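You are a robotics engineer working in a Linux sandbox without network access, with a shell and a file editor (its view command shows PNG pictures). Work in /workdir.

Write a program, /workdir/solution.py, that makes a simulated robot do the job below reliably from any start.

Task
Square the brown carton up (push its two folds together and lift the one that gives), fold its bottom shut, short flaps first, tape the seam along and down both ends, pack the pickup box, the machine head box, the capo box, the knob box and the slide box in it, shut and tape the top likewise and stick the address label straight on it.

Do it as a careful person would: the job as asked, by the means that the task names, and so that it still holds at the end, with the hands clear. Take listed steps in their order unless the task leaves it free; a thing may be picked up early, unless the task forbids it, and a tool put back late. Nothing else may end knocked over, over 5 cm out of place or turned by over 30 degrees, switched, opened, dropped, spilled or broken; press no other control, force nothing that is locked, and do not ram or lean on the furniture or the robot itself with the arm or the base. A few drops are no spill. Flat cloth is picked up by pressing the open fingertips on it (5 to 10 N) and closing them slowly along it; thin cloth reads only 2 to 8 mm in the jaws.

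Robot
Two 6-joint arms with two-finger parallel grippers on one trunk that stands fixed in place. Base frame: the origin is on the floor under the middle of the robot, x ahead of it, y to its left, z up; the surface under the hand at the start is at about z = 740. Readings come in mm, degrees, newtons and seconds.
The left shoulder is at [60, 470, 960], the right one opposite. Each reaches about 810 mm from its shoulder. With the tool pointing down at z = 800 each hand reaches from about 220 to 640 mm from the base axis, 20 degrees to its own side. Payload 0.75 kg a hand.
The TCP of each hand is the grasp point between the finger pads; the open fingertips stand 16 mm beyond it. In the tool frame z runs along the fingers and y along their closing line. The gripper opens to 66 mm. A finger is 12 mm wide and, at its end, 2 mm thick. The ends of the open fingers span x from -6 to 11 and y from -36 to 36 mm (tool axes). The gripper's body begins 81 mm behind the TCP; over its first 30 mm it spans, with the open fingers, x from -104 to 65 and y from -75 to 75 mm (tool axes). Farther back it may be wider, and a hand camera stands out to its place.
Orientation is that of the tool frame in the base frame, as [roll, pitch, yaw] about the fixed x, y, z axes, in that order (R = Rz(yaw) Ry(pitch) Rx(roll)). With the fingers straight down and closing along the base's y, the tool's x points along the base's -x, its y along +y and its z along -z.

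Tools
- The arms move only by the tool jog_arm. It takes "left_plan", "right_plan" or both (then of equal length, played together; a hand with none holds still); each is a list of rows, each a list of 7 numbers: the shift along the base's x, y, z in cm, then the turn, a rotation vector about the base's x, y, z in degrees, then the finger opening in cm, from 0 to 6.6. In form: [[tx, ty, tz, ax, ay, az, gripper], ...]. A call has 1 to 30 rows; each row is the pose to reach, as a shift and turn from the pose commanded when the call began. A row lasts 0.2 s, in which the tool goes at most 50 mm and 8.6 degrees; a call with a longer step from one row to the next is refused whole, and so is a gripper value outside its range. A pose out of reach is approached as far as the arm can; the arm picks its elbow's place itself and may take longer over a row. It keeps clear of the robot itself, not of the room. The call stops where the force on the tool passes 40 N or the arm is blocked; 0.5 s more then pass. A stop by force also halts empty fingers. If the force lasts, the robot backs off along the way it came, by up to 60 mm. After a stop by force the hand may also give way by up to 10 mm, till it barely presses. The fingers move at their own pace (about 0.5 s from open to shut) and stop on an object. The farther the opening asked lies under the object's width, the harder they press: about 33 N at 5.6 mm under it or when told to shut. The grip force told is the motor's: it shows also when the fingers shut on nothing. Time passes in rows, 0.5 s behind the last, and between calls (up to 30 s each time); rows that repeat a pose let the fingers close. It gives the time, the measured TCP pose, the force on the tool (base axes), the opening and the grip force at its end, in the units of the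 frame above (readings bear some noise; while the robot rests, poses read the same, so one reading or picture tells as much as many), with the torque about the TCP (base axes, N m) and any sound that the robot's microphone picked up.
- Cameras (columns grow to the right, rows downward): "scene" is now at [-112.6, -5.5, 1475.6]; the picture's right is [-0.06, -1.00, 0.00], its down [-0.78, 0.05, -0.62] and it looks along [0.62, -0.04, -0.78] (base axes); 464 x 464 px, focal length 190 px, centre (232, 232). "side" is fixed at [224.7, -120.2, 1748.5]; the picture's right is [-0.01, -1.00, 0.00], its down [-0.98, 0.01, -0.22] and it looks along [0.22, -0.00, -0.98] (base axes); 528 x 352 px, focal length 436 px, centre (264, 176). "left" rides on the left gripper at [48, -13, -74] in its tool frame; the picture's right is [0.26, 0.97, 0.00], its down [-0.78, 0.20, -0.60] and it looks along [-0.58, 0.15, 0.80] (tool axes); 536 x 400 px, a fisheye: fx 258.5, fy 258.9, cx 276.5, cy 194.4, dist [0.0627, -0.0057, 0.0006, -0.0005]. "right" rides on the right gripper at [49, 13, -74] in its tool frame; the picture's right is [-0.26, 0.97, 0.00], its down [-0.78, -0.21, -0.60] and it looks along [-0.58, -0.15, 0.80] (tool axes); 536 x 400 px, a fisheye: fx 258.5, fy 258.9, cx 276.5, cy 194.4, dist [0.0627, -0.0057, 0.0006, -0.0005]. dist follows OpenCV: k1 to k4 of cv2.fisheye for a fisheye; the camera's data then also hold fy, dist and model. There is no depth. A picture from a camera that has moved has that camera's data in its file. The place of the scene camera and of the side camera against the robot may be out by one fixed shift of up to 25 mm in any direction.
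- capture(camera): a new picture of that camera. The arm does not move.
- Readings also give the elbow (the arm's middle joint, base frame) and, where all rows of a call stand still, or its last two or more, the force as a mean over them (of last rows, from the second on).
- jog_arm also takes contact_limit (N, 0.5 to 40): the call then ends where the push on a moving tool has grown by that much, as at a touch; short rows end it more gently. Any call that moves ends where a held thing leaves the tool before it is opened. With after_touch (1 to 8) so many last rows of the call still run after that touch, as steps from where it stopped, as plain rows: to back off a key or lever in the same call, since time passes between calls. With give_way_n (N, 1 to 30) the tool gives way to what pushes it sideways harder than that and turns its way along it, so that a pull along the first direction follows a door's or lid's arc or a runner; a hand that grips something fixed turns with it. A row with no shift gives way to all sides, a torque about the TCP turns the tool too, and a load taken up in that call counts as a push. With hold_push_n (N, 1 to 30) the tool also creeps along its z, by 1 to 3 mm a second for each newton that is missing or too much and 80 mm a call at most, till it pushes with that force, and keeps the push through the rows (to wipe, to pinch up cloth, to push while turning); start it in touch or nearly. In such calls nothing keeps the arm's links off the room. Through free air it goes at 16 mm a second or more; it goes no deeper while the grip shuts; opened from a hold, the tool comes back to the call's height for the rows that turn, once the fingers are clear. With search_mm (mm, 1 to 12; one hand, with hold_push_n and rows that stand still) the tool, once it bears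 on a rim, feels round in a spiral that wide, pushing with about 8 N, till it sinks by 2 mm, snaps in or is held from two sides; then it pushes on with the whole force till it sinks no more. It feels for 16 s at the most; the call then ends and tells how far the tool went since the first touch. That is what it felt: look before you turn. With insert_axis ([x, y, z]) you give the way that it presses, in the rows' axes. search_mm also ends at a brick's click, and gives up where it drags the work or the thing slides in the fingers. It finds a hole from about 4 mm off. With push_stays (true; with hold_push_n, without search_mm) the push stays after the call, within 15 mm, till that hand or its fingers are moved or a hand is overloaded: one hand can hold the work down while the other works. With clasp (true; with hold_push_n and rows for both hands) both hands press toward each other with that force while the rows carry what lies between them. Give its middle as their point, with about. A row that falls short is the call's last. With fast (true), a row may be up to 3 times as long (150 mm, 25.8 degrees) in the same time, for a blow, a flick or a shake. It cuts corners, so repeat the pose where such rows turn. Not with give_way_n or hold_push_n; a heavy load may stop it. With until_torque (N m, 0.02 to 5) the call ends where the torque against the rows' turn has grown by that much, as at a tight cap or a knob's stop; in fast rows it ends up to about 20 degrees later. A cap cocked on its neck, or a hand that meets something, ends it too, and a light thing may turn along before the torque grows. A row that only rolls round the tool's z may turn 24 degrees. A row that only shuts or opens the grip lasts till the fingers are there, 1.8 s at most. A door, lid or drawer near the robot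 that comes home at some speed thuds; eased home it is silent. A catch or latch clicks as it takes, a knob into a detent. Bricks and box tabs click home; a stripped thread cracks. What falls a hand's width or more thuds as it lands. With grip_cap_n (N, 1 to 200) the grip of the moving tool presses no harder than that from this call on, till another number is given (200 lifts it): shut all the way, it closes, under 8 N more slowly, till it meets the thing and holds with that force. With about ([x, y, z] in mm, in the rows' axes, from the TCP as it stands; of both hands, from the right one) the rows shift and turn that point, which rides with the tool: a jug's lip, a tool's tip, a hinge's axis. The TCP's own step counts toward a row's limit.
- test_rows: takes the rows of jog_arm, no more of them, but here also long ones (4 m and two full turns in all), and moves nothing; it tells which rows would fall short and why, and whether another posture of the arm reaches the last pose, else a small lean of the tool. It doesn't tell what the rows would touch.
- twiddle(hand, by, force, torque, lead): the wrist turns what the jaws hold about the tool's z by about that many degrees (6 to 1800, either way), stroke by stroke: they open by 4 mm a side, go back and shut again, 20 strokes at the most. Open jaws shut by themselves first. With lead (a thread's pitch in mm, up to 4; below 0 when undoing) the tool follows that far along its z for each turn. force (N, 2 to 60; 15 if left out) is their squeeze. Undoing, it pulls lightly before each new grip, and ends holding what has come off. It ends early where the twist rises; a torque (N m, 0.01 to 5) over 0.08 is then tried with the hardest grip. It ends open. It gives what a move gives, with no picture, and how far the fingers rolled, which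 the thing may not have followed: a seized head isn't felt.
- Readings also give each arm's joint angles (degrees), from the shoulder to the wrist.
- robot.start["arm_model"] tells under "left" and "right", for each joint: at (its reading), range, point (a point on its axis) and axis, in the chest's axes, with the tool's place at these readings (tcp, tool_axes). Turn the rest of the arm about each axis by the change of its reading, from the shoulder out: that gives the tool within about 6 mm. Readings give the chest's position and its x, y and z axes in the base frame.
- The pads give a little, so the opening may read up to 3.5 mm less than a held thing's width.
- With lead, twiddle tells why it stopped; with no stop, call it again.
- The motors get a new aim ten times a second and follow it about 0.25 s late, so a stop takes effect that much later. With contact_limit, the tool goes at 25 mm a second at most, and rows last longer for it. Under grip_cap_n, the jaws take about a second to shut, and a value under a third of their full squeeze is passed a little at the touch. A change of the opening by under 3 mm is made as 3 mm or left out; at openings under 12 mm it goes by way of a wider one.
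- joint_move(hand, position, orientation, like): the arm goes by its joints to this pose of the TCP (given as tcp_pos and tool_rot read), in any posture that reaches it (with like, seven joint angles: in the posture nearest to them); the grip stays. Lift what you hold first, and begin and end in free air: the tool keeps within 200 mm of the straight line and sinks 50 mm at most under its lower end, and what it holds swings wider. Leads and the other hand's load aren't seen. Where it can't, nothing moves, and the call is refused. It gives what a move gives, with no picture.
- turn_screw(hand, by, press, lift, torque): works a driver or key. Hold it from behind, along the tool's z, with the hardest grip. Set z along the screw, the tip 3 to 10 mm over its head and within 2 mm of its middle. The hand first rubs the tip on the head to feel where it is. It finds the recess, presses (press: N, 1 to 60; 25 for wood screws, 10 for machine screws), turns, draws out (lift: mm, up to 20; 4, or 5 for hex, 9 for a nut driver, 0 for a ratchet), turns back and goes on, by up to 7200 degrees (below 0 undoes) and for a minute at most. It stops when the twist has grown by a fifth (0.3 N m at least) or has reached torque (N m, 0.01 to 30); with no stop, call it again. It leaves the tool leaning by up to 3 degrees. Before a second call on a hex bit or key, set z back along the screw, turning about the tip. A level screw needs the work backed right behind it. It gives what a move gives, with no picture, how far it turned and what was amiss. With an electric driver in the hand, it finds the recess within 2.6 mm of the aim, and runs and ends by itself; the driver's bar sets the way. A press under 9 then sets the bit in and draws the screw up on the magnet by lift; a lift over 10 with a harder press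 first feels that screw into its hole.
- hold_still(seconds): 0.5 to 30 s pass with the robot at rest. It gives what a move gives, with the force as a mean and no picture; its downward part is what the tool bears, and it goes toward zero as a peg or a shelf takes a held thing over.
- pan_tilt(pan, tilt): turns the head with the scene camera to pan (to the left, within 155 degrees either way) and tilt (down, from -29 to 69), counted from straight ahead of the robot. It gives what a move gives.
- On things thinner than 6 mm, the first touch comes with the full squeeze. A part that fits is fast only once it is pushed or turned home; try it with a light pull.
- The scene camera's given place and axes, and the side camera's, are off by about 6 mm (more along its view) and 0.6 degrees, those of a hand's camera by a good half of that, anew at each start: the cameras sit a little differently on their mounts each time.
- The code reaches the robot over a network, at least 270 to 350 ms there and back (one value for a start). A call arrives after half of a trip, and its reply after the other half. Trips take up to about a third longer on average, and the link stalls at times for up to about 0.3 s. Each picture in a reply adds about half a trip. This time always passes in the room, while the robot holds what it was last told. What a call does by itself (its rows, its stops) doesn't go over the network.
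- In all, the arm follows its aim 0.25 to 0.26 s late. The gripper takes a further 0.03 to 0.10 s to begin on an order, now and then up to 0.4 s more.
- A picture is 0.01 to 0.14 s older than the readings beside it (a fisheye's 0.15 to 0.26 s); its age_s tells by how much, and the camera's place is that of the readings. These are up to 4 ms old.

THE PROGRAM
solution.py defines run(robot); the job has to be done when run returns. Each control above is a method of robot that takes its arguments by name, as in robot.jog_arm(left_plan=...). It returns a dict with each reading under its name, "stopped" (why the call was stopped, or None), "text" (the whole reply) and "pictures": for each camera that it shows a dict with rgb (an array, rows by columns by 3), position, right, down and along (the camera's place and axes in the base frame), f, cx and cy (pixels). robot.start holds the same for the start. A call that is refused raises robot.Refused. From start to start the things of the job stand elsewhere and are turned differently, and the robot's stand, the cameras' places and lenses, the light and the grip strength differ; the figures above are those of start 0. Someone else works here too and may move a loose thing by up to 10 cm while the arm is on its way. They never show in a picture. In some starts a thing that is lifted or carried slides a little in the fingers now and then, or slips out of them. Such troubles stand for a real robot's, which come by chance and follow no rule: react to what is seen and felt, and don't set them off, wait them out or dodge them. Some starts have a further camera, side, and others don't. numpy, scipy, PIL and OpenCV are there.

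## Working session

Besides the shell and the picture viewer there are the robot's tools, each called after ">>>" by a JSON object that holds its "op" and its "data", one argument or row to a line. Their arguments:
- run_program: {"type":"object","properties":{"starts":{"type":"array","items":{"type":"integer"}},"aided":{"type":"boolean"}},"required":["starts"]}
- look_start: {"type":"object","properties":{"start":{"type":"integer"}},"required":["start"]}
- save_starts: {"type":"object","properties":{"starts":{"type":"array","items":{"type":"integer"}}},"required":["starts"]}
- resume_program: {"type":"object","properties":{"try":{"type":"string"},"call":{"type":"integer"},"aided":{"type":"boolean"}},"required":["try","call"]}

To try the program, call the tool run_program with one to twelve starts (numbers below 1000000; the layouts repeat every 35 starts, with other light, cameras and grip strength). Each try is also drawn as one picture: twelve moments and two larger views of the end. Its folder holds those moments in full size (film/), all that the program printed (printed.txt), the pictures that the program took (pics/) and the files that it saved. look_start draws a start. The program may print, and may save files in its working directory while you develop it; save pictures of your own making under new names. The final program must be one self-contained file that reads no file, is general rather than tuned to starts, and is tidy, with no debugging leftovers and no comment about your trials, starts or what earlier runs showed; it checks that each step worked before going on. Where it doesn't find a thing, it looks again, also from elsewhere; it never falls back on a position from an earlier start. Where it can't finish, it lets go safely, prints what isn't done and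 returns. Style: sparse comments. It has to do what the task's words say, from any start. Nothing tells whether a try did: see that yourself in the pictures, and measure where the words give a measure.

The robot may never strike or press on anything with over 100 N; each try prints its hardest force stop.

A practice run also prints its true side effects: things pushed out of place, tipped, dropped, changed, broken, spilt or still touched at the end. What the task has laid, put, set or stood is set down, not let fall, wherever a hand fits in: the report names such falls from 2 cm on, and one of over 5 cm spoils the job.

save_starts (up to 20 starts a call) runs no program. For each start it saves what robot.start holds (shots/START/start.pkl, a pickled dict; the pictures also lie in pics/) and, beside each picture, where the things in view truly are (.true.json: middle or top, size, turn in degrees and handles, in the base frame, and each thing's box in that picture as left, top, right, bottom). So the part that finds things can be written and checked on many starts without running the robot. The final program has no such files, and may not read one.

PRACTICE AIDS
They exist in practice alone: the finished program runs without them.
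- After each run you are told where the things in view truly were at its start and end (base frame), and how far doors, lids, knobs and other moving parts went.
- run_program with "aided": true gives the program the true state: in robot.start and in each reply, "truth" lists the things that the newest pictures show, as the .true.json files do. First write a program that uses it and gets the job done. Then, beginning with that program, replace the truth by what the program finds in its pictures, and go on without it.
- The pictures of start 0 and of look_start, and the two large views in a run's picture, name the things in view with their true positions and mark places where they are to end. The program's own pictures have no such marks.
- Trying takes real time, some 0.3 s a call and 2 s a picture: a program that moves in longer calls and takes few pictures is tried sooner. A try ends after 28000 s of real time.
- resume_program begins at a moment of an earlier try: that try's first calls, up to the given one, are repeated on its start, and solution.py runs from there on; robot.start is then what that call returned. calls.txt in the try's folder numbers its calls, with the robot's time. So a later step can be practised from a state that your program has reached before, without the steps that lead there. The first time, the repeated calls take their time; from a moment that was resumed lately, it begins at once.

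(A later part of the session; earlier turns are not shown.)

```bash
cd /workdir/dev; sed -n 400,740p job.py
```

```text
                arm.bear()
                rig.fingers(arm, 34)
                self.eyes.expect(frame=goal, standing=True)
            rig.move({arm: leave}, step=12)
        self.retry(step, 6, "the carton isn't stood on end")

    def clasp(self, start, end, quarter=0):
        rig = self.rig
        legs = {arm: rig.begin(arm, clasp_plans(arm, start, end, quarter), 0, ("carton",)) for arm in rig.arms}
        rig.move({arm: legs[arm][0][1] for arm in legs})
        rig.settle(*rig.arms)
        for k, size in ((1, 6), (2, 10), (3, 4)):
            rig.move({arm: legs[arm][k] for arm in legs}, step=size, swing=4)
            note(self, f'clasp{k}', *rig.arms)
        rig.move({arm: arm.now for arm in legs}, step=4)
        note(self, 'eased', *rig.arms)
        rig.move({arm: [pose + (arm.aim.p - legs[arm][3][0].p) for pose in legs[arm][4]] for arm in legs}, step=8)
        note(self, 'let go', *rig.arms)

    def find_carton(self):
        """Look at the carton, and set it back if it has got away from where the hands can work on it."""
        for _ in range(3):
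            self.eyes.stand_back()
            views = self.eyes.see()
            carton = self.eyes.look_at_carton(views)
            if self.claims:
                self.clear(views)
            goal = self.work + EZ * (carton.frame.p[2] - TABLE) if carton.standing else self.lying
            gap, twist = carton.frame.gap(goal)
            if gap < 30 and twist < 9 or not (carton.standing or carton.floored):
                break
            middle = EZ * (-45 if carton.standing else WIDE)
            self.clasp(carton.frame + middle, goal + middle)
            self.eyes.expect(frame=goal)
        return carton

    def turn_on_side(self):
        def step(_):
            carton = self.find_carton()
            if not carton.standing:
                return True
            self.clasp(carton.frame - EZ * 64, self.lying @ ON_SIDE, 90)
            self.eyes.expect(frame=self.lying, standing=False, flaps=(0, 0, 0, 0), floored=True)
        self.retry(step, 6, "the carton isn't turned over")

    # -- flaps

    def spread(self):
        rig = self.rig

        def step(_):
            carton = self.find_carton()
            if carton.flaps[2:].max() < -8:
                return True
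            legs = {arm: rig.begin(arm, spread_plans(arm, carton.frame, max(angle, -4)), 0, ("carton",))
                    for arm, angle in zip(rig.arms, carton.flaps[:1:-1])}
            rig.settle(*rig.arms)
            for k in range(3):
                rig.move({arm: legs[arm][k] for arm in legs}, step=8)
                note(self, f'spread{k}', *rig.arms)
            self.eyes.expect(flaps=(0, 0, -18, -18))
        self.retry(step, 5, "the flaps don't stay open")

    def fold_shut(self):
        def step(_):
            carton = self.find_carton()
            if carton.flaps[2:].min() > 40:
                return True
            if carton.flaps[2] < 30:
                self.fold_short_and_near()
            self.fold_far()
        self.retry(step, 6, "the flaps don't stay folded")

    def fold_short_and_near(self):
        rig, left, right, carton = self.rig, self.left, self.right, self.carton
        first = rig.begin(left, short_flap_plans(carton.frame), 66, ("carton",))
        second = rig.begin(right, wedge_plans(carton.frame), 66, ("carton",))
        rig.settle(left, right)
        if carton.flaps[0] > 25:
            rig.move({left: [first[1][1] + EZ * 50] + first[1][2:]}, step=8)
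            rig.move({right: second[0][1:] + second[1]}, step=8)
        else:
            rig.move({left: first[0][1:] + first[1], right: second[0][1:] + second[1]}, step=8)
        note(self, 'short flaps', left, right)
        rig.move({right: second[2]}, step=5)
        note(self, 'wedge', left, right)
        rig.move({left: first[2]}, step=12)
        self.eyes.expect(flaps=(90, 90, *carton.flaps[2:]))
        rig.begin(left, near_flap_plans(carton.frame, carton.flaps[2]), 66, ("carton",))
        carton = self.eyes.look_at_carton()
        if carton.flaps[:2].min() < 72:
            raise Mishap("a short flap has sprung up")

    def fold_far(self):
        rig, left, right = self.rig, self.left, self.right
        near, fold, leave = rig.begin(left, near_flap_plans(self.carton.frame, self.carton.flaps[2]), 66, ("carton",))
        rig.move({left: near[1:] + fold}, step=8)
        note(self, 'near flap', left, right)
        rig.move({right: right.aim + V(0, 0, max(0, self.carton.frame.p[2] + 112 - right.aim.p[2]))}, step=12)
        self.eyes.expect(flaps=(90, 90, 90, self.carton.flaps[3]))
        carton = self.eyes.look_at_carton()
        near, fold, back = rig.begin(right, far_flap_plans(carton.frame, carton.flaps[3]), 0, ("carton",))
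        rig.move({right: near[1:] + fold}, step=6)
        note(self, 'far flap', left, right)
        rig.move({right: back}, step=12)
        rig.move({left: leave}, step=8)
        self.eyes.expect(flaps=(90, 90, 50, 50))

    # -- taping

    def fetch_gun(self):
        rig, arm, gun = self.rig, self.right, self.eyes.look_at_gun()
        plans = inside(gun.inv(), [rig.begin(arm, gun_plans(gun), 55, ("gun", "table"))])
        for slack in (25, 7):
            rig.settle(arm)
            if max(self.eyes.look_at_gun().gap(gun)) > slack:
                raise Mishap("the tape gun has moved")
            gun = self.eyes.gun
            near, grip, lift = inside(gun, plans)[0]
            rig.move({arm: near[1] if slack > 10 else grip}, step=10)
        if not 15 < rig.fingers(arm, 0) < 45 and not DRY:
            rig.fingers(arm, 55)
            raise Mishap("the tape gun isn't gripped")
        note(self, 'gun gripped', arm)
        del self.room["gun"], self.room["gun handle"]
        gun = gun.turned(EZ * (heading(grip[0].R[:, 2]) - gun.yaw), arm.now.p)
        self.hold, self.gun_home = gun.inv() @ arm.now, self.gun_home or gun
        arm.bear(0.5, np.column_stack([self.hold.inv() @ GUN_BALLS[:, :3], GUN_BALLS[:, 3]]))
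        rig.move({arm: lift}, step=10)

    def has_gun(self):
        if self.hold and self.right.width < 10 and not DRY:
            self.eyes.put_gun(place(*(self.right.now @ self.hold.inv()).p[:2], self.gun_home.p[2], self.gun_home.yaw))
            self.right.bear()
            self.hold = None
            self.eyes.stand_back()
        return self.hold is not None

    def return_gun(self, _=0):
        rig, arm = self.rig, self.right
        if self.gun_home is None:
            return True
        if not self.has_gun():
            self.fetch_gun()
        tool = self.gun_home @ self.hold
        rig.begin(arm, [[[over(tool, 120, tilt), tool + EZ * 25, tool]] for tilt in (0, 20, -20)], None, ("table",))
        tool = self.gun_home @ self.eyes.gun_in_hand(arm, self.hold)
        rig.move({arm: tool + EZ * 25})
        rig.settle(arm)
        rig.move({arm: tool - EZ * 3}, step=4)
        arm.bear()
        self.eyes.put_gun(self.gun_home)
        self.hold = self.gun_home = None
        rig.fingers(arm, 55)
        with suppress(Mishap):
            rig.move({arm: tool + EZ * 60})
        return True

    def tape(self):
        def step(attempt):
            if attempt:
                self.fold_shut()
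            try:
                self.retry(self.start_tape, 4, "the tape doesn't take")
                self.run_tape()
            except Trouble as trouble:
                print("trying again:", trouble)
                log('MISHAP', trouble)
                self.draw_back()
            self.retry(self.return_gun, 4, "the tape gun isn't put back")
            self.eyes.stand_back()
            return self.eyes.seam_taped()
        self.retry(step, 4, "the seam isn't taped")

    def start_tape(self, _):
        """With the flaps held down, press the tape's end on the carton's wall and draw it up to the rim."""
        rig, left, right, eyes = self.rig, self.left, self.right, self.eyes
        if not self.has_gun():
            self.fetch_gun()
        for _ in range(3):
            rig.begin(right, tape_plans(self.carton.frame, self.hold), None, ("carton",))
            views, hold = eyes.see(), self.hold
            self.hold = eyes.gun_in_hand(right, hold, views)
            if max(hold.gap(self.hold)) < 4:
                break
        eyes.look_at_carton(views)
        near, press, _ = rig.begin(left, span_plans(self.carton.frame), 66, ("carton",))
        rig.settle(left)
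        rig.move({left: near[1:] + press}, step=8)
        note(self, 'span', left)
        eyes.expect(flaps=(90, 90, 90, 90))
        if eyes.look_at_carton().flaps[2:].min() < 75:
            raise Mishap("the long flaps aren't pressed down")
        near, start = tape_plans(self.carton.frame, self.hold)[0][:2]
        rig.move({right: near[:2]}, step=15)
        rig.settle(right)
        rig.sounds.clear()
        for harder in (0, 8):
            rig.move({right: near[2:] + [pose - self.carton.frame.R[:, 0] * harder for pose in start]}, step=4)
            note(self, 'tape', right, roller=True)
            if "rip" in self.heard() or DRY:
                return True
        rig.move({right: near[1]}, step=8)
        raise Mishap("no tape comes off the roll")

    def run_tape(self):
        """Once the tape sticks, the gun has to go on to where it cuts it."""
        rig, left, right = self.rig, self.left, self.right

        def roll(poses, step):
            for pose in poses:
                with suppress(Mishap):
                    rig.move({right: pose}, step=step, swing=step / 2)
                note(self, 'tape', right, roller=True)
        first, second, off = tape_plans(self.carton.frame, self.hold)[0][2:]
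        roll(first, 5)
        try:
            rig.move({left: left.aim + EZ * 70}, step=8)
            ahead = np.vstack([right.balls(q) for q in (right.follow(dense([right.aim] + second + off)) or [right.q])[::3]])
            rig.begin(left, steady_plans(self.carton.frame), 0, ("carton",), ahead)
            self.eyes.look_at_carton()
            rig.move({left: rig.begin(left, steady_plans(self.carton.frame), 0, ("carton",), ahead)[1]}, step=6)
            note(self, 'steady', left)
        except Mishap as mishap:
            log('MISHAP', mishap)
            self.eyes.stand_back(left)
        second, off = tape_plans(self.carton.frame, self.hold)[0][3:]
        roll(second, 5)
        roll(off, 8)
        rig.move({left: left.aim + EZ * 78}, step=10)
        self.eyes.stand_back(left)

    # -- packing

    def pack(self):
        self.claims.clear()
        for name in BOXES:
            self.retry(lambda _: self.pack_box(name), 8, f"the {name} isn't packed")

    def pack_box(self, name):
        eyes, arm = self.eyes, self.right
        eyes.look_at_boxes()
        size, side = eyes.sizes[name], int(name in STACKS[1])
        floor = sum(eyes.sizes[other][2] for other in STACKS[side] if other in self.packed)

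        def goal(watcher=None, hold=None):
            if watcher:
                eyes.look_at_carton()
            return self.carton.frame @ place((2 * side - 1) * (40 + min(16, size[0] / 2 - 18)), 0,
                                             6 - HIGH + floor + size[2] / 2, end + 180 * (1 - side))

        for hold in self.pickable(name, arm, packing=True):
            end = 0 if hold.p[0] < 0 else 180
            if self.reachable(arm, goal() @ hold, name, ignore=("carton",), height=180):
                self.eyes.stand_back(self.left)
                if self.carry(name, arm, hold, goal, ("carton",)):
                    self.packed[name] = eyes.boxes.pop(name)
                    del self.room[name]
                    return True
                return False
        # The left hand brings it, or else a box that is in the way, to where the right hand can take it.
        centre = V(295, 5)
        others = sorted(set(eyes.boxes) - {name}, key=lambda other: np.linalg.norm(eyes.boxes[other].p[:2] - centre))
        hand_over = lambda limit: self.relocate(
            name, centre, suits=lambda spot: spot.p[1] < 90 and any(self.pickable(name, arm, spot, limit, True)))
        if not (hand_over(12) or any(self.relocate(other, V(380, 300)) for other in others
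                                     if np.linalg.norm(eyes.boxes[other].p[:2] - centre) < 140)
                or hand_over(24) or self.rake(name)):
            raise Trouble(f"the {name} is out of reach")

    # -- the label

    def label(self):
        self.retry(self.peel, 5, "the label isn't taken")
        self.retry(self.lay, 3, "the label isn't laid on")
        self.retry(self.smooth, 3, "the label isn't pressed down")

    def plan_label(self, label):
        """Which hand is to take the label and how, and where the carton must stand for that."""
        rig, ways = self.rig, []
        for cost, work in sorted(around(self.work, (0, 35), (0, -45, -75), (0, -15)), key=lambda pair: pair[0]):
            self.room["carton"] = Carton(work + EZ * UPRIGHT, True, 90, [90] * 4, True).block()
            for arm in rig.arms:
                spot = label_spot(work + EZ * UPRIGHT, arm)
                base = cost - 3 * arm.side + rig.choose(rig.other(arm), dab_plans(spot, (52, -50)), ("carton",))[0]
                ways += [(base + hold.gap(label_holds()[0])[0] + rig.choose(arm, [peel_plan(label, hold)], ("feeder",))[0]
                          + rig.choose(arm, [lay_plan(spot, hold)], ("carton",))[0], work, arm, hold) for hold in label_holds()]
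            if min(way[0] for way in ways) < cost + 40:
                break
        self.eyes.expect()
        return min(ways, key=lambda way: way[0])[1:]

    def peel(self, attempt):
        rig, eyes = self.rig, self.eyes
        self.work, *self.sticker = self.plan_label(eyes.look_at_label())
        arm, hold = self.sticker
        self.find_carton()
        label = eyes.look_at_label()
        rig.begin(arm, [peel_plan(label, hold)], 30, ("feeder",))
        rig.settle(arm)
        near, pinch, peel = rig.begin(arm, [peel_plan(eyes.look_at_label(), hold)], 30, ("feeder",))
        rig.move({arm: near[1]}, step=10)
        rig.settle(arm)
        rig.move({arm: pinch[0] + eyes.label.R[:, 0] * 2 * attempt}, step=8)
        rig.fingers(arm, 0)
        rig.move({arm: peel}, step=6)
        return not eyes.label_on_feeder()

    def lay(self, _):
        rig, (arm, hold) = self.rig, self.sticker
        other = rig.other(arm)
        rig.begin(arm, [lay_plan(label_spot(self.carton.frame, arm), hold)], None, ("carton",))
        self.eyes.look_at_carton()
        near, lay, leave = lay_plan(label_spot(self.carton.frame, arm), hold)
        rig.move({arm: near[1]})
        rig.settle(arm)
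        rig.move({arm: lay}, step=6)
        note(self, 'laid', arm)
        near, dabs, _ = rig.begin(other, dab_plans(label_spot(self.carton.frame, arm), (46, 30, 14, 0)), 0, ("carton",))
        rig.move({other: near[1]})
        rig.settle(other)
        rig.move({other: dabs}, step=7)
        rig.fingers(arm, 14)
        rig.move({arm: leave}, step=5)
        rig.move({other: other.aim + EZ * 25})
        return True

    def smooth(self, attempt):
        rig, arm = self.rig, self.sticker[0]
        other = rig.other(arm)
        self.eyes.stand_back(*[arm, other][:attempt + 1])
        self.eyes.look_at_carton()
        near, dabs, leave = rig.begin(other, dab_plans(label_spot(self.carton.frame, arm), (-7, -17, -28, -39, -50, 7, 22, 38, 52)), 0, ("carton",))
        rig.move({other: near[1:] + dabs + leave}, step=7)
        self.eyes.stand_back()
        return self.eyes.label_on_carton(label_spot(self.carton.frame, arm))
```

```bash
cd /workdir/dev; cat core.py
```

```text
import re
from contextlib import suppress
from copy import copy
from itertools import islice, product

import cv2
import numpy as np
from scipy import ndimage
from scipy.spatial import cKDTree
from scipy.spatial.transform import Rotation


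class Trouble(Exception):
    """A step failed in a way that the program can't mend."""


class Mishap(Trouble):
    """A move ended early; the step may be tried again."""


# ---------------------------------------------------------------- geometry

def V(*a):
    return np.array(a, float)


EX, EY, EZ = np.eye(3)
TABLE = 740.0


def unit(v):
    v = np.asarray(v, float)
    return v / np.linalg.norm(v)


def sind(a):
    return np.sin(np.radians(a))


def cosd(a):
    return np.cos(np.radians(a))


def wrap(a, period=360.0):
    return (a + period / 2) % period - period / 2


def heading(v):
    return np.degrees(np.arctan2(v[1], v[0]))


def Rx(a):
    c, s = cosd(a), sind(a)
    return np.array([[1, 0, 0], [0, c, -s], [0, s, c]])


def Ry(a):
    c, s = cosd(a), sind(a)
    return np.array([[c, 0, s], [0, 1, 0], [-s, 0, c]])


def Rz(a):
    c, s = cosd(a), sind(a)
    return np.array([[c, -s, 0], [s, c, 0], [0, 0, 1]])


def turn(v):
    return cv2.Rodrigues(np.radians(np.asarray(v, float)))[0]


def turn_of(R):
    return Rotation.from_matrix(R).as_rotvec(degrees=True)


def axes(z, x=None, y=None):
    z = unit(z)
    x = unit(np.cross(y, z)) if x is None else unit(x - z * np.dot(x, z))
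    return np.stack([x, np.cross(z, x), z], 1)


class Pose:
    def __init__(self, p=(0, 0, 0), R=np.eye(3)):
        self.p, self.R = np.array(p, float), np.array(R, float)

    def __matmul__(self, other):
        if isinstance(other, Pose):
            return Pose(self.p + self.R @ other.p, self.R @ other.R)
        return np.asarray(other, float) @ self.R.T + self.p

    def __add__(self, shift):
        return Pose(self.p + shift, self.R)

    def __sub__(self, shift):
        return Pose(self.p - shift, self.R)

    @property
    def yaw(self):
        return heading(self.R[:, 0])

    def inv(self):
        return Pose(-self.R.T @ self.p, self.R.T)

    def toward(self, other, t):
        return Pose(self.p + (other.p - self.p) * t, turn(turn_of(other.R @ self.R.T) * t) @ self.R)

    def gap(self, other):
        return np.linalg.norm(other.p - self.p), np.linalg.norm(turn_of(other.R @ self.R.T))

    def turned(self, by, about):
        R = turn(by)
        return Pose(about + R @ (self.p - about), R @ self.R)


def place(x, y, z, yaw):
    return Pose((x, y, z), Rz(yaw))


def pointing(head, lean, roll=0.0):
    """Tool axes: fingers leaning from straight down toward a heading, rolled about themselves."""
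    return Rz(head) @ Ry(180 - lean) @ Rz(roll)


def tip(point, R):
    """The tool pose that has the middle of the fingertips at a point."""
    return Pose(point - R[:, 2] * 16, R)


def finger(point, R, side, opening=66.0):
    """The tool pose that has one fingertip, the one toward a side, at a point."""
    return tip(point - R[:, 1] * np.sign(R[:, 1] @ side) * (opening / 2 + 1), R)


def resting(point, R, opening):
    """The tool pose that has the fingertips' lowest edge level with a point and their foremost edge over it."""
    corners = np.array([[x, y * (opening / 2 + 2), 16] for x in (-6, 6) for y in (-1, 1)]) @ R.T
    ahead, low = unit(R[:, 2] * V(1, 1, 0)), corners[:, 2].min()
    return Pose(point - EZ * low - ahead * (corners[corners[:, 2] < low + 12] @ ahead).max(), R)


# ---------------------------------------------------------------- arms

UPPER, FORE, HAND, CRANK = 305.85, 300.0, 199.8, 11.23
Q_LOW, Q_HIGH = V(-173, -102, 26, -172, -102, -171), V(173, 71, 175, 172, 123, 171)
SAG = V(0, 0.567, 0.245, 2.19, 1.02, 3.0)
STICTION = V(0.19, 0.45, 0.32, 0.15, 0.26, 0.3)
HAND_BALLS = np.array([[0, 0, -160, 42], [0, 0, -120, 42], [0, 50, -96, 34], [0, -50, -96, 34], [-83, 0, -125, 34],
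                       [-45, 0, -110, 26], [52, 0, -76, 22], [0, 0, -55, 34], [0, 0, -22, 18], [2, 0, 6, 10]], float)


def clearance(a, b):
    return (np.linalg.norm(a[:, None, :3] - b[None, :, :3], axis=2) - a[:, None, 3] - b[None, :, 3]).min()


def dense(poses, step=25.0, swing=6.0):
    out = poses[:1]
    for a, b in zip(poses, poses[1:]):
        count = max(1, int(np.ceil(max(np.divide(a.gap(b), (step, swing))))))
        out += [a.toward(b, (i + 1) / count) for i in range(count)]
    return out


def dots(points):
    """Points as balls without size."""
    return np.column_stack([points, np.zeros(len(points))])


def gauge(blocks):
    """For blocks given as (pose, size): a function that tells how far each of some balls is from the nearest."""
    p, R, half = (np.array(a) for a in zip(*((pose.p, pose.R, np.divide(size, 2)) for pose, size in blocks)))

    def gaps(balls):
        d = np.abs((balls[None, :, :3] - p[:, None]) @ R) - half[:, None]
        return (np.linalg.norm(np.maximum(d, 0), axis=2) + np.minimum(d.max(2), 0)).min(0) - balls[:, 3]
    return gaps


class Room(dict):
    """What the arms must keep off: named blocks, and points that fill all else that stands on the table."""

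    def __init__(self):
        super().__init__(table=(Pose((500, 0, TABLE - 100)), (1400, 3000, 200)),
                         stand=(Pose((-130, 0, 730)), (600, 1400, 200)), mast=(Pose((-130, 0, 1200)), (120, 120, 800)))
        self.clutter = cKDTree(np.zeros((1, 3)))

    def gauge(self, ignore=()):
        gaps = gauge([block for name, block in self.items() if not name.startswith(ignore)])
        return lambda balls: np.minimum(gaps(balls), self.clutter.query(balls[:, :3], distance_upper_bound=100)[0] - balls[:, 3])


class Arm:
    def __init__(self, name, start):
        self.name = name
        self.side = 1.0 if name == "left" else -1.0
        self.shoulder = V(60, 470 * self.side, 960)
        self.offset, self.shift = np.zeros(6), np.zeros(3)
        self.way, self.trim = np.zeros(6), np.zeros(6)
        self.astray = False
        self.bear()
        self.read(start)
        self.grip = 0.0 if start[name + '_grip_force'] > 5 else min(self.width, 66.0)
        self.q = self.q_now
        self.sent = self.fk(self.q + self.lead(self.q, self.way))

    def read(self, reply):
        self.q_now = np.array(reply[self.name + "_joint angles"], float)[[0, 1, 3, 4, 5, 6]]
        self.raw = Pose(reply[self.name + "_tcp_pos"],
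                        Rotation.from_euler("xyz", reply[self.name + "_tool_rot"], degrees=True).as_matrix())
        self.force = np.array(reply[self.name + "_contact_force"], float)
        self.moment = np.array(reply[self.name + "_moment"], float)
        self.width = reply[self.name + "_gripper_width"]

    def bear(self, load=0.0, cargo=np.zeros((0, 4))):
        """What the hand carries: its mass in kg, and its shape as balls in the tool's frame."""
        self.load, self.cargo = load, cargo

    @property
    def now(self):
        return self.true(self.q_now) @ self.fk(self.q_now).inv() @ self.raw

    @property
    def aim(self):
        return self.true(self.q)

    def true(self, q):
        return self.fk(q + self.offset) + self.shift

    def chain(self, q):
        s = -self.side
        A = Rz(s * q[0])
        elbow = self.shoulder + A @ Ry(q[1] + CRANK) @ EZ * UPPER
        B = A @ Ry(q[1] + q[2] - 90)
        wrist = elbow + B[:, 0] * FORE
        C = B @ Rx(s * q[3])
        D = C @ Ry(q[4]) @ Rx(s * q[5])
        spin = np.array([s * EZ, A[:, 1], A[:, 1], s * B[:, 0], C[:, 1], s * D[:, 0]])
        return Pose(wrist + D[:, 0] * HAND, D @ Ry(90)), elbow, wrist, spin

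    def fk(self, q):
        return self.chain(q)[0]

    def balls(self, q):
        """The arm as balls: rows of x, y, z, radius."""
        tool, elbow, wrist, _ = self.chain(q + self.offset)
        t, hand = np.arange(1, 7)[:, None] / 6, np.vstack([HAND_BALLS, self.cargo])
        points = np.vstack([self.shoulder + (elbow - self.shoulder) * t, elbow + (wrist - elbow) * t,
                            tool @ hand[:, :3]])
        return np.column_stack([points + self.shift, np.r_[[48] * 6, [40] * 6, hand[:, 3]]])

    def elbow_room(self, balls):
        """How far the hand keeps off the arm's own foot and upper arm."""
        out = np.linalg.norm(balls[10:, :2] - self.shoulder[:2], axis=1) + np.maximum(balls[10:, 2] - 1020, 0) / 2
        return min((out - balls[10:, 3]).min() - 108, clearance(balls[12:], balls[:4]) + 20)

    def postures(self, pose):
        raw = pose - self.shift
        s = -self.side
        d = raw.p - raw.R[:, 2] * HAND - self.shoulder
        r, D = np.hypot(d[0], d[1]), np.linalg.norm(d)
        if D > UPPER + FORE - 1 or r < 60:
            return []
        a = np.degrees(np.arctan2(r, d[2]) - np.arccos((UPPER ** 2 + D * D - FORE ** 2) / (2 * UPPER * D)))
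        f = np.degrees(np.arctan2(UPPER * cosd(a) - d[2], r - UPPER * sind(a)))
        M = (Rz(heading(d)) @ Ry(f)).T @ raw.R @ Ry(-90)
        found = []
        for k in (1, -1):
            q = V(s * heading(d), a - CRANK, f + 90 - a + CRANK,
                  s * np.degrees(np.arctan2(k * M[1, 0], -k * M[2, 0])),
                  k * np.degrees(np.arccos(np.clip(M[0, 0], -1, 1))),
                  s * np.degrees(np.arctan2(k * M[0, 1], k * M[0, 2]))) - self.offset
            if np.all(q >= Q_LOW) and np.all(q <= Q_HIGH):
                found.append(q)
        return found

    def ik(self, pose, near):
        return min(self.postures(pose), key=lambda q: np.abs(q - near).max(), default=None)

    def lead(self, q, way):
        """What to add to the joint angles so that the soft, sticky joints come to rest at q."""
        tool, elbow, wrist, spin = self.chain(q)
        pivots = np.array([self.shoulder, self.shoulder, elbow, wrist, wrist, wrist])
        lever = lambda p: np.cross(spin, p - pivots)[:, 2] / 1000
        moment = (1 + self.load) * lever(tool.p) + 3.65 * lever(wrist) - 0.038 * np.cross(spin, tool.R[:, 0])[:, 2]
        moment[1] += 1.56 * lever(elbow)[1]
        sag = -moment * SAG
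        return self.trim - sag + way * (STICTION + 0.56 * np.abs(sag))

    def follow(self, poses, start=None):
        """Joint angles along poses, or None where the arm can't follow them in one posture."""
        q, path = self.q if start is None else start, []
        for pose in poses:
            nxt = self.ik(pose, q)
            if nxt is None or np.abs(nxt - q).max() > 45:
                return None
            path.append(nxt)
            q = nxt
        return path


class Rig:
    def __init__(self, robot):
        self.robot = robot
        self.left, self.right = Arm("left", robot.start), Arm("right", robot.start)
        self.arms = (self.left, self.right)
        self.reply = robot.start
        self.room, self.sounds = Room(), []
        self.dice = np.random.default_rng(0)

    def other(self, arm):
        return self.right if arm is self.left else self.left

    def take(self, reply):
        self.reply = reply
        self.sounds += [line for line in reply["text"].split("\n") if "heard" in line]
        for arm in self.arms:
            arm.read(reply)
        return reply

    def resync(self, arm):
        """After a stop, what the motors are told is known only roughly."""
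        arm.q, arm.astray = arm.q_now, True
        arm.sent = arm.fk(arm.q + arm.lead(arm.q, arm.way))

    def by_joints(self, arm, q):
        """A short move in joint space, which also makes the command known again after a stop."""
        arm.trim, way = np.zeros(6), np.clip(arm.way + (q - arm.q) / 0.15, -1, 1)
        pose = arm.fk(q + arm.lead(q, way))
        try:
            self.take(self.robot.joint_move(
                hand=arm.name, position=pose.p.tolist(), like=np.insert(q, 2, 0).tolist(),
                orientation=Rotation.from_matrix(pose.R).as_euler("xyz", degrees=True).tolist()))
        except self.robot.Refused as e:
            log('JOINT MOVE refused', e)
            return False
        arm.q, arm.way, arm.sent, arm.astray = q, way, pose, False
        return True

    def play(self, tracks, **options):
        """Run joint tracks {arm: [(q, grip)]} of one length. Tells why they stopped, if they did."""
        last, steps = {arm: (arm.q, arm.way, arm.sent, arm.grip) for arm in tracks}, []
        for goals in zip(*tracks.values()):
            step = {}
            for arm, (q, grip) in zip(tracks, goals):
                way = np.clip(last[arm][1] + (q - last[arm][0]) / 0.15, -1, 1)
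                step[arm] = (q, way, arm.fk(q + arm.lead(q, way)), grip)
            parts = int(max(max(np.divide(last[arm][2].gap(step[arm][2]), (48, 8.3))) for arm in tracks)) + 1
            steps += [{arm: (q, way, last[arm][2].toward(pose, (i + 1) / parts), grip)
                       for arm, (q, way, pose, grip) in step.items()} for i in range(parts)]
            last = step
        for first in range(0, len(steps), 30):
            batch = steps[first:first + 30]
            plans = {arm.name + "_plan": [[*((pose.p - arm.sent.p) / 10).tolist(),
                                           *turn_of(pose.R @ arm.sent.R.T).tolist(), float(grip) / 10]
                                          for _, _, pose, grip in (step[arm] for step in batch)] for arm in tracks}
            reply = self.take(self.robot.jog_arm(**plans, **options))
            stop = reply["stopped"]
            for arm in tracks:
                arm.q, arm.way, arm.sent, arm.grip = batch[-1][arm]
                if arm.name + " hand out of reach" in reply["text"]:
                    stop = stop or "out of reach"
            if stop:
                for arm in self.arms if "measured one" in stop and "force" in stop else tracks:
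                    self.resync(arm)
                log('STOP', stop, [l for l in reply['text'].split('\n') if 'reach' in l])
                row = re.search(r"row (\d+).*left the tool", stop)
                if row and not any(arm.load for arm in tracks):
                    rest = steps[first + int(row.group(1)):] or steps[-1:]
                    return self.play({arm: [(step[arm][0], step[arm][3]) for step in rest] for arm in tracks}, **options)
                return stop
        return None

    def move(self, ways, step=25.0, swing=6.0, **options):
        """Straight moves through way points: {arm: [pose or (pose, grip)]}, the lists of one length."""
        ways = {arm: way if isinstance(way, list) else [way] for arm, way in ways.items()}
        at = {arm: (arm.aim, arm.grip) for arm in ways}
        poses, grips = {arm: [] for arm in ways}, {arm: [] for arm in ways}
        for k in range(len(next(iter(ways.values())))):
            goal = {arm: way[k] if isinstance(way[k], tuple) else (way[k], at[arm][1]) for arm, way in ways.items()}
            count = max(1, *(int(np.ceil(max(np.divide(at[arm][0].gap(goal[arm][0]), (step, swing))) - 1e-6))
                             for arm in ways))
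            for arm in ways:
                poses[arm] += [at[arm][0].toward(goal[arm][0], (i + 1) / count) for i in range(count)]
                grips[arm] += [goal[arm][1]] * count
            at = goal
        tracks = {}
        for arm in ways:
            path = arm.follow(poses[arm])
            if path is None:
                raise Mishap(f"the {arm.name} arm can't reach {np.round(poses[arm][-1].p)}")
            tracks[arm] = list(zip(path, grips[arm]))
        stop = self.play(tracks, **options)
        if stop:
            raise Mishap(stop)

    def rate(self, arm, poses, ignore=(), beside=None, lenient=False):
        """The best way for an arm along poses: (cost, joint path). The cost is infinite where there is none."""
        poses, gap, best = dense(poses), self.room.gauge(ignore), (np.inf, None)
        for first in arm.postures(poses[0]):
            path = arm.follow(poses, first)
            if path is None:
                continue
            Q = np.array(path)
            shapes = [arm.balls(q) for q in path[::2] + path[-1:]]
            balls = np.vstack(shapes)
            free = min(gap(balls).min(), np.inf if beside is None else clearance(balls, beside) + 10,
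                       *map(arm.elbow_room, shapes))
            slack = min((Q - Q_LOW).min(), (Q_HIGH - Q).min())
            jerk = np.abs(np.diff(Q, axis=0)).max(initial=0)
            if free > (-12 if lenient else -4) and slack > (1.5 if lenient else 4) and jerk < (32 if lenient else 25):
                cost = (max(0, 20 - free, 26 - 3 * free) + max(0, 15 - slack, 51 - 10 * slack) + max(0, jerk - 10)
                        + max(0, 20 - np.abs(Q[:, 4]).min()) / 2 + np.abs(first - arm.q).max() / 60)
                best = min(best, (cost, path), key=lambda b: b[0])
        return best

    def route(self, arm, goal, ignore=()):
        """Joint way points to a posture, clear of the room and the other arm."""
        gap, beside = self.room.gauge(ignore), self.other(arm).balls(self.other(arm).q)

        def free(q):
            balls = arm.balls(q)
            return min(gap(balls).min(), clearance(balls, beside), arm.elbow_room(balls))

        def legs(a, b):
            # The rolls can't be steered while the wrist is nearly straight.
            if a[4] * b[4] > 0 and (abs(a[3] - b[3]) < 6 or min(abs(a[4]), abs(b[4])) > 18):
                return [[b]]
            bent = lambda q, like: np.r_[q[:4], np.copysign(max(q[4] * np.sign(like[4]), 22), like[4]), q[5]]
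            return [[bent(a, like), bent(b, like), b] for like in (a, b)]

        ends = [(q, free(q)) for q in (arm.q, goal)]

        def passable(a, b):
            for t in np.linspace(0, 1, int(np.abs((b - a) * V(1, 1, 1, 0.5, 0.5, 0.3)).max() / 2.5) + 2)[1:]:
                q = a + (b - a) * t
                need = min(20, *(room - 3 + np.abs(q - end).max() / 2 for end, room in ends))
                if np.any(q < np.minimum(Q_LOW, arm.q)) or np.any(q > np.maximum(Q_HIGH, arm.q)) or free(q) < need:
                    return False
            return True

        def through(stops):
            way = [arm.q]
            for stop in stops:
                leg = next((leg for leg in legs(way[-1], stop) if all(map(passable, way[-1:] + leg, leg))), None)
                if leg is None:
                    return None
                way += leg
            return way[1:]

        raised = lambda q, by: q - V(0, by, 0, 0, 0, 0)
        tries = [[goal]] + [[raised(arm.q, a), raised(goal, b), goal]
                            for a, b in ((12, 12), (0, 25), (25, 0), (25, 25), (40, 40))]
        for k in range(300):
            if k >= len(tries):
                jolt = lambda: self.dice.normal(0, 1, 6) * V(20, 15, 20, 25, 30, 30)
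                tries.append([raised(arm.q, 25) + jolt(), raised(goal, 25) + jolt(), goal])
            way = through(tries[k])
            if way:
                return way
        raise Trouble(f"the {arm.name} arm finds no free way")

    def travel(self, arm, goal, grip=None, ignore=(), **options):
        grip = arm.grip if grip is None else grip
        for _ in range(3):
            track, at, stop, arm.trim = [], arm.q, None, np.zeros(6)
            for q in self.route(arm, goal, ignore):
                if q[4] * at[4] < 0:
                    stop, track = track and self.play({arm: track}, **options), []
                    if stop:
                        break
                    if self.by_joints(arm, q):
                        at = q
                probe = [arm.fk(at + (q - at) * t) for t in np.linspace(0, 1, 13)]
                steps = np.array([a.gap(b) for a, b in zip(probe, probe[1:])]).max(0) * 12
                count = int(np.ceil(max(steps[0] / 32, steps[1] / 6.5, np.abs(q - at).max() / 9) - 1e-3))
                track += [(at + (q - at) * (i + 1) / count, grip) for i in range(count)]
                at = q
            if not stop and (track or grip != arm.grip):
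                stop = self.play({arm: track or [(goal, grip)]}, **options)
            if np.abs(arm.q_now - goal).max() < 12 and not stop:
                if arm.astray:
                    self.by_joints(arm, goal)
                return
            log('TRAVEL MISS', arm.name, stop, arm.q_now, goal)
            if np.abs(arm.q_now - arm.q).max() > 12:
                self.resync(arm)
        raise Mishap(f"the {arm.name} arm doesn't get where it is sent")

    def choose(self, arm, plans, ignore=(), beside=None, lenient=False):
        """The best of some plans, each a list of legs of poses: (cost, plan, joint path)."""
        best = (np.inf, None, None)
        for k, plan in enumerate(plans):
            cost, path = self.rate(arm, sum(plan, []), ignore, beside, lenient)
            if cost + 0.1 * k < best[0]:
                best = (cost + 0.1 * k, plan, path)
            if best[0] < 2.5 + 0.1 * k:
                break
        return best

    def begin(self, arm, plans, grip=None, ignore=(), beside=None, **options):
        """Go to the start of the best of some plans, and give that plan."""
        other = self.other(arm)
        beside = other.balls(other.q) if beside is None else beside
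        cost, plan, path = self.choose(arm, plans, ignore, beside, lenient=True)
        log('begin', __import__('sys')._getframe(1).f_code.co_name, arm.name, round(cost, 1), plan and [i for i, p in enumerate(plans) if p is plan], len(plans), path and path[0])
        if plan is None:
            log('WHY', explain(self, arm, plans, ignore, beside))
            raise Mishap(f"the {arm.name} arm can't work at {np.round(plans[0][-1][-1].p)}")
        self.travel(arm, path[0], grip, **options)
        return plan

    def settle(self, *arms, within=1.5, tries=3):
        """Take out what is left between the aim and the reading. For free air only."""
        for _ in range(tries):
            off = [arm for arm in arms if arm.now.gap(arm.aim)[0] > within or arm.now.gap(arm.aim)[1] > 1.0]
            if not off:
                return
            for arm in off:
                miss = arm.q - arm.q_now
                miss[np.abs(miss) < 0.07] = 0
                arm.trim = np.clip(arm.trim + 0.8 * miss, -4, 4)
                arm.way = np.where(miss == 0, arm.way, np.sign(miss))
            self.play({arm: [(arm.q, arm.grip)] for arm in off})

    def fingers(self, arm, grip, **options):
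        arm.grip = grip
        self.take(self.robot.jog_arm(**{arm.name + "_plan": [[0, 0, 0, 0, 0, 0, grip / 10]]}, **options))
        return arm.width
```

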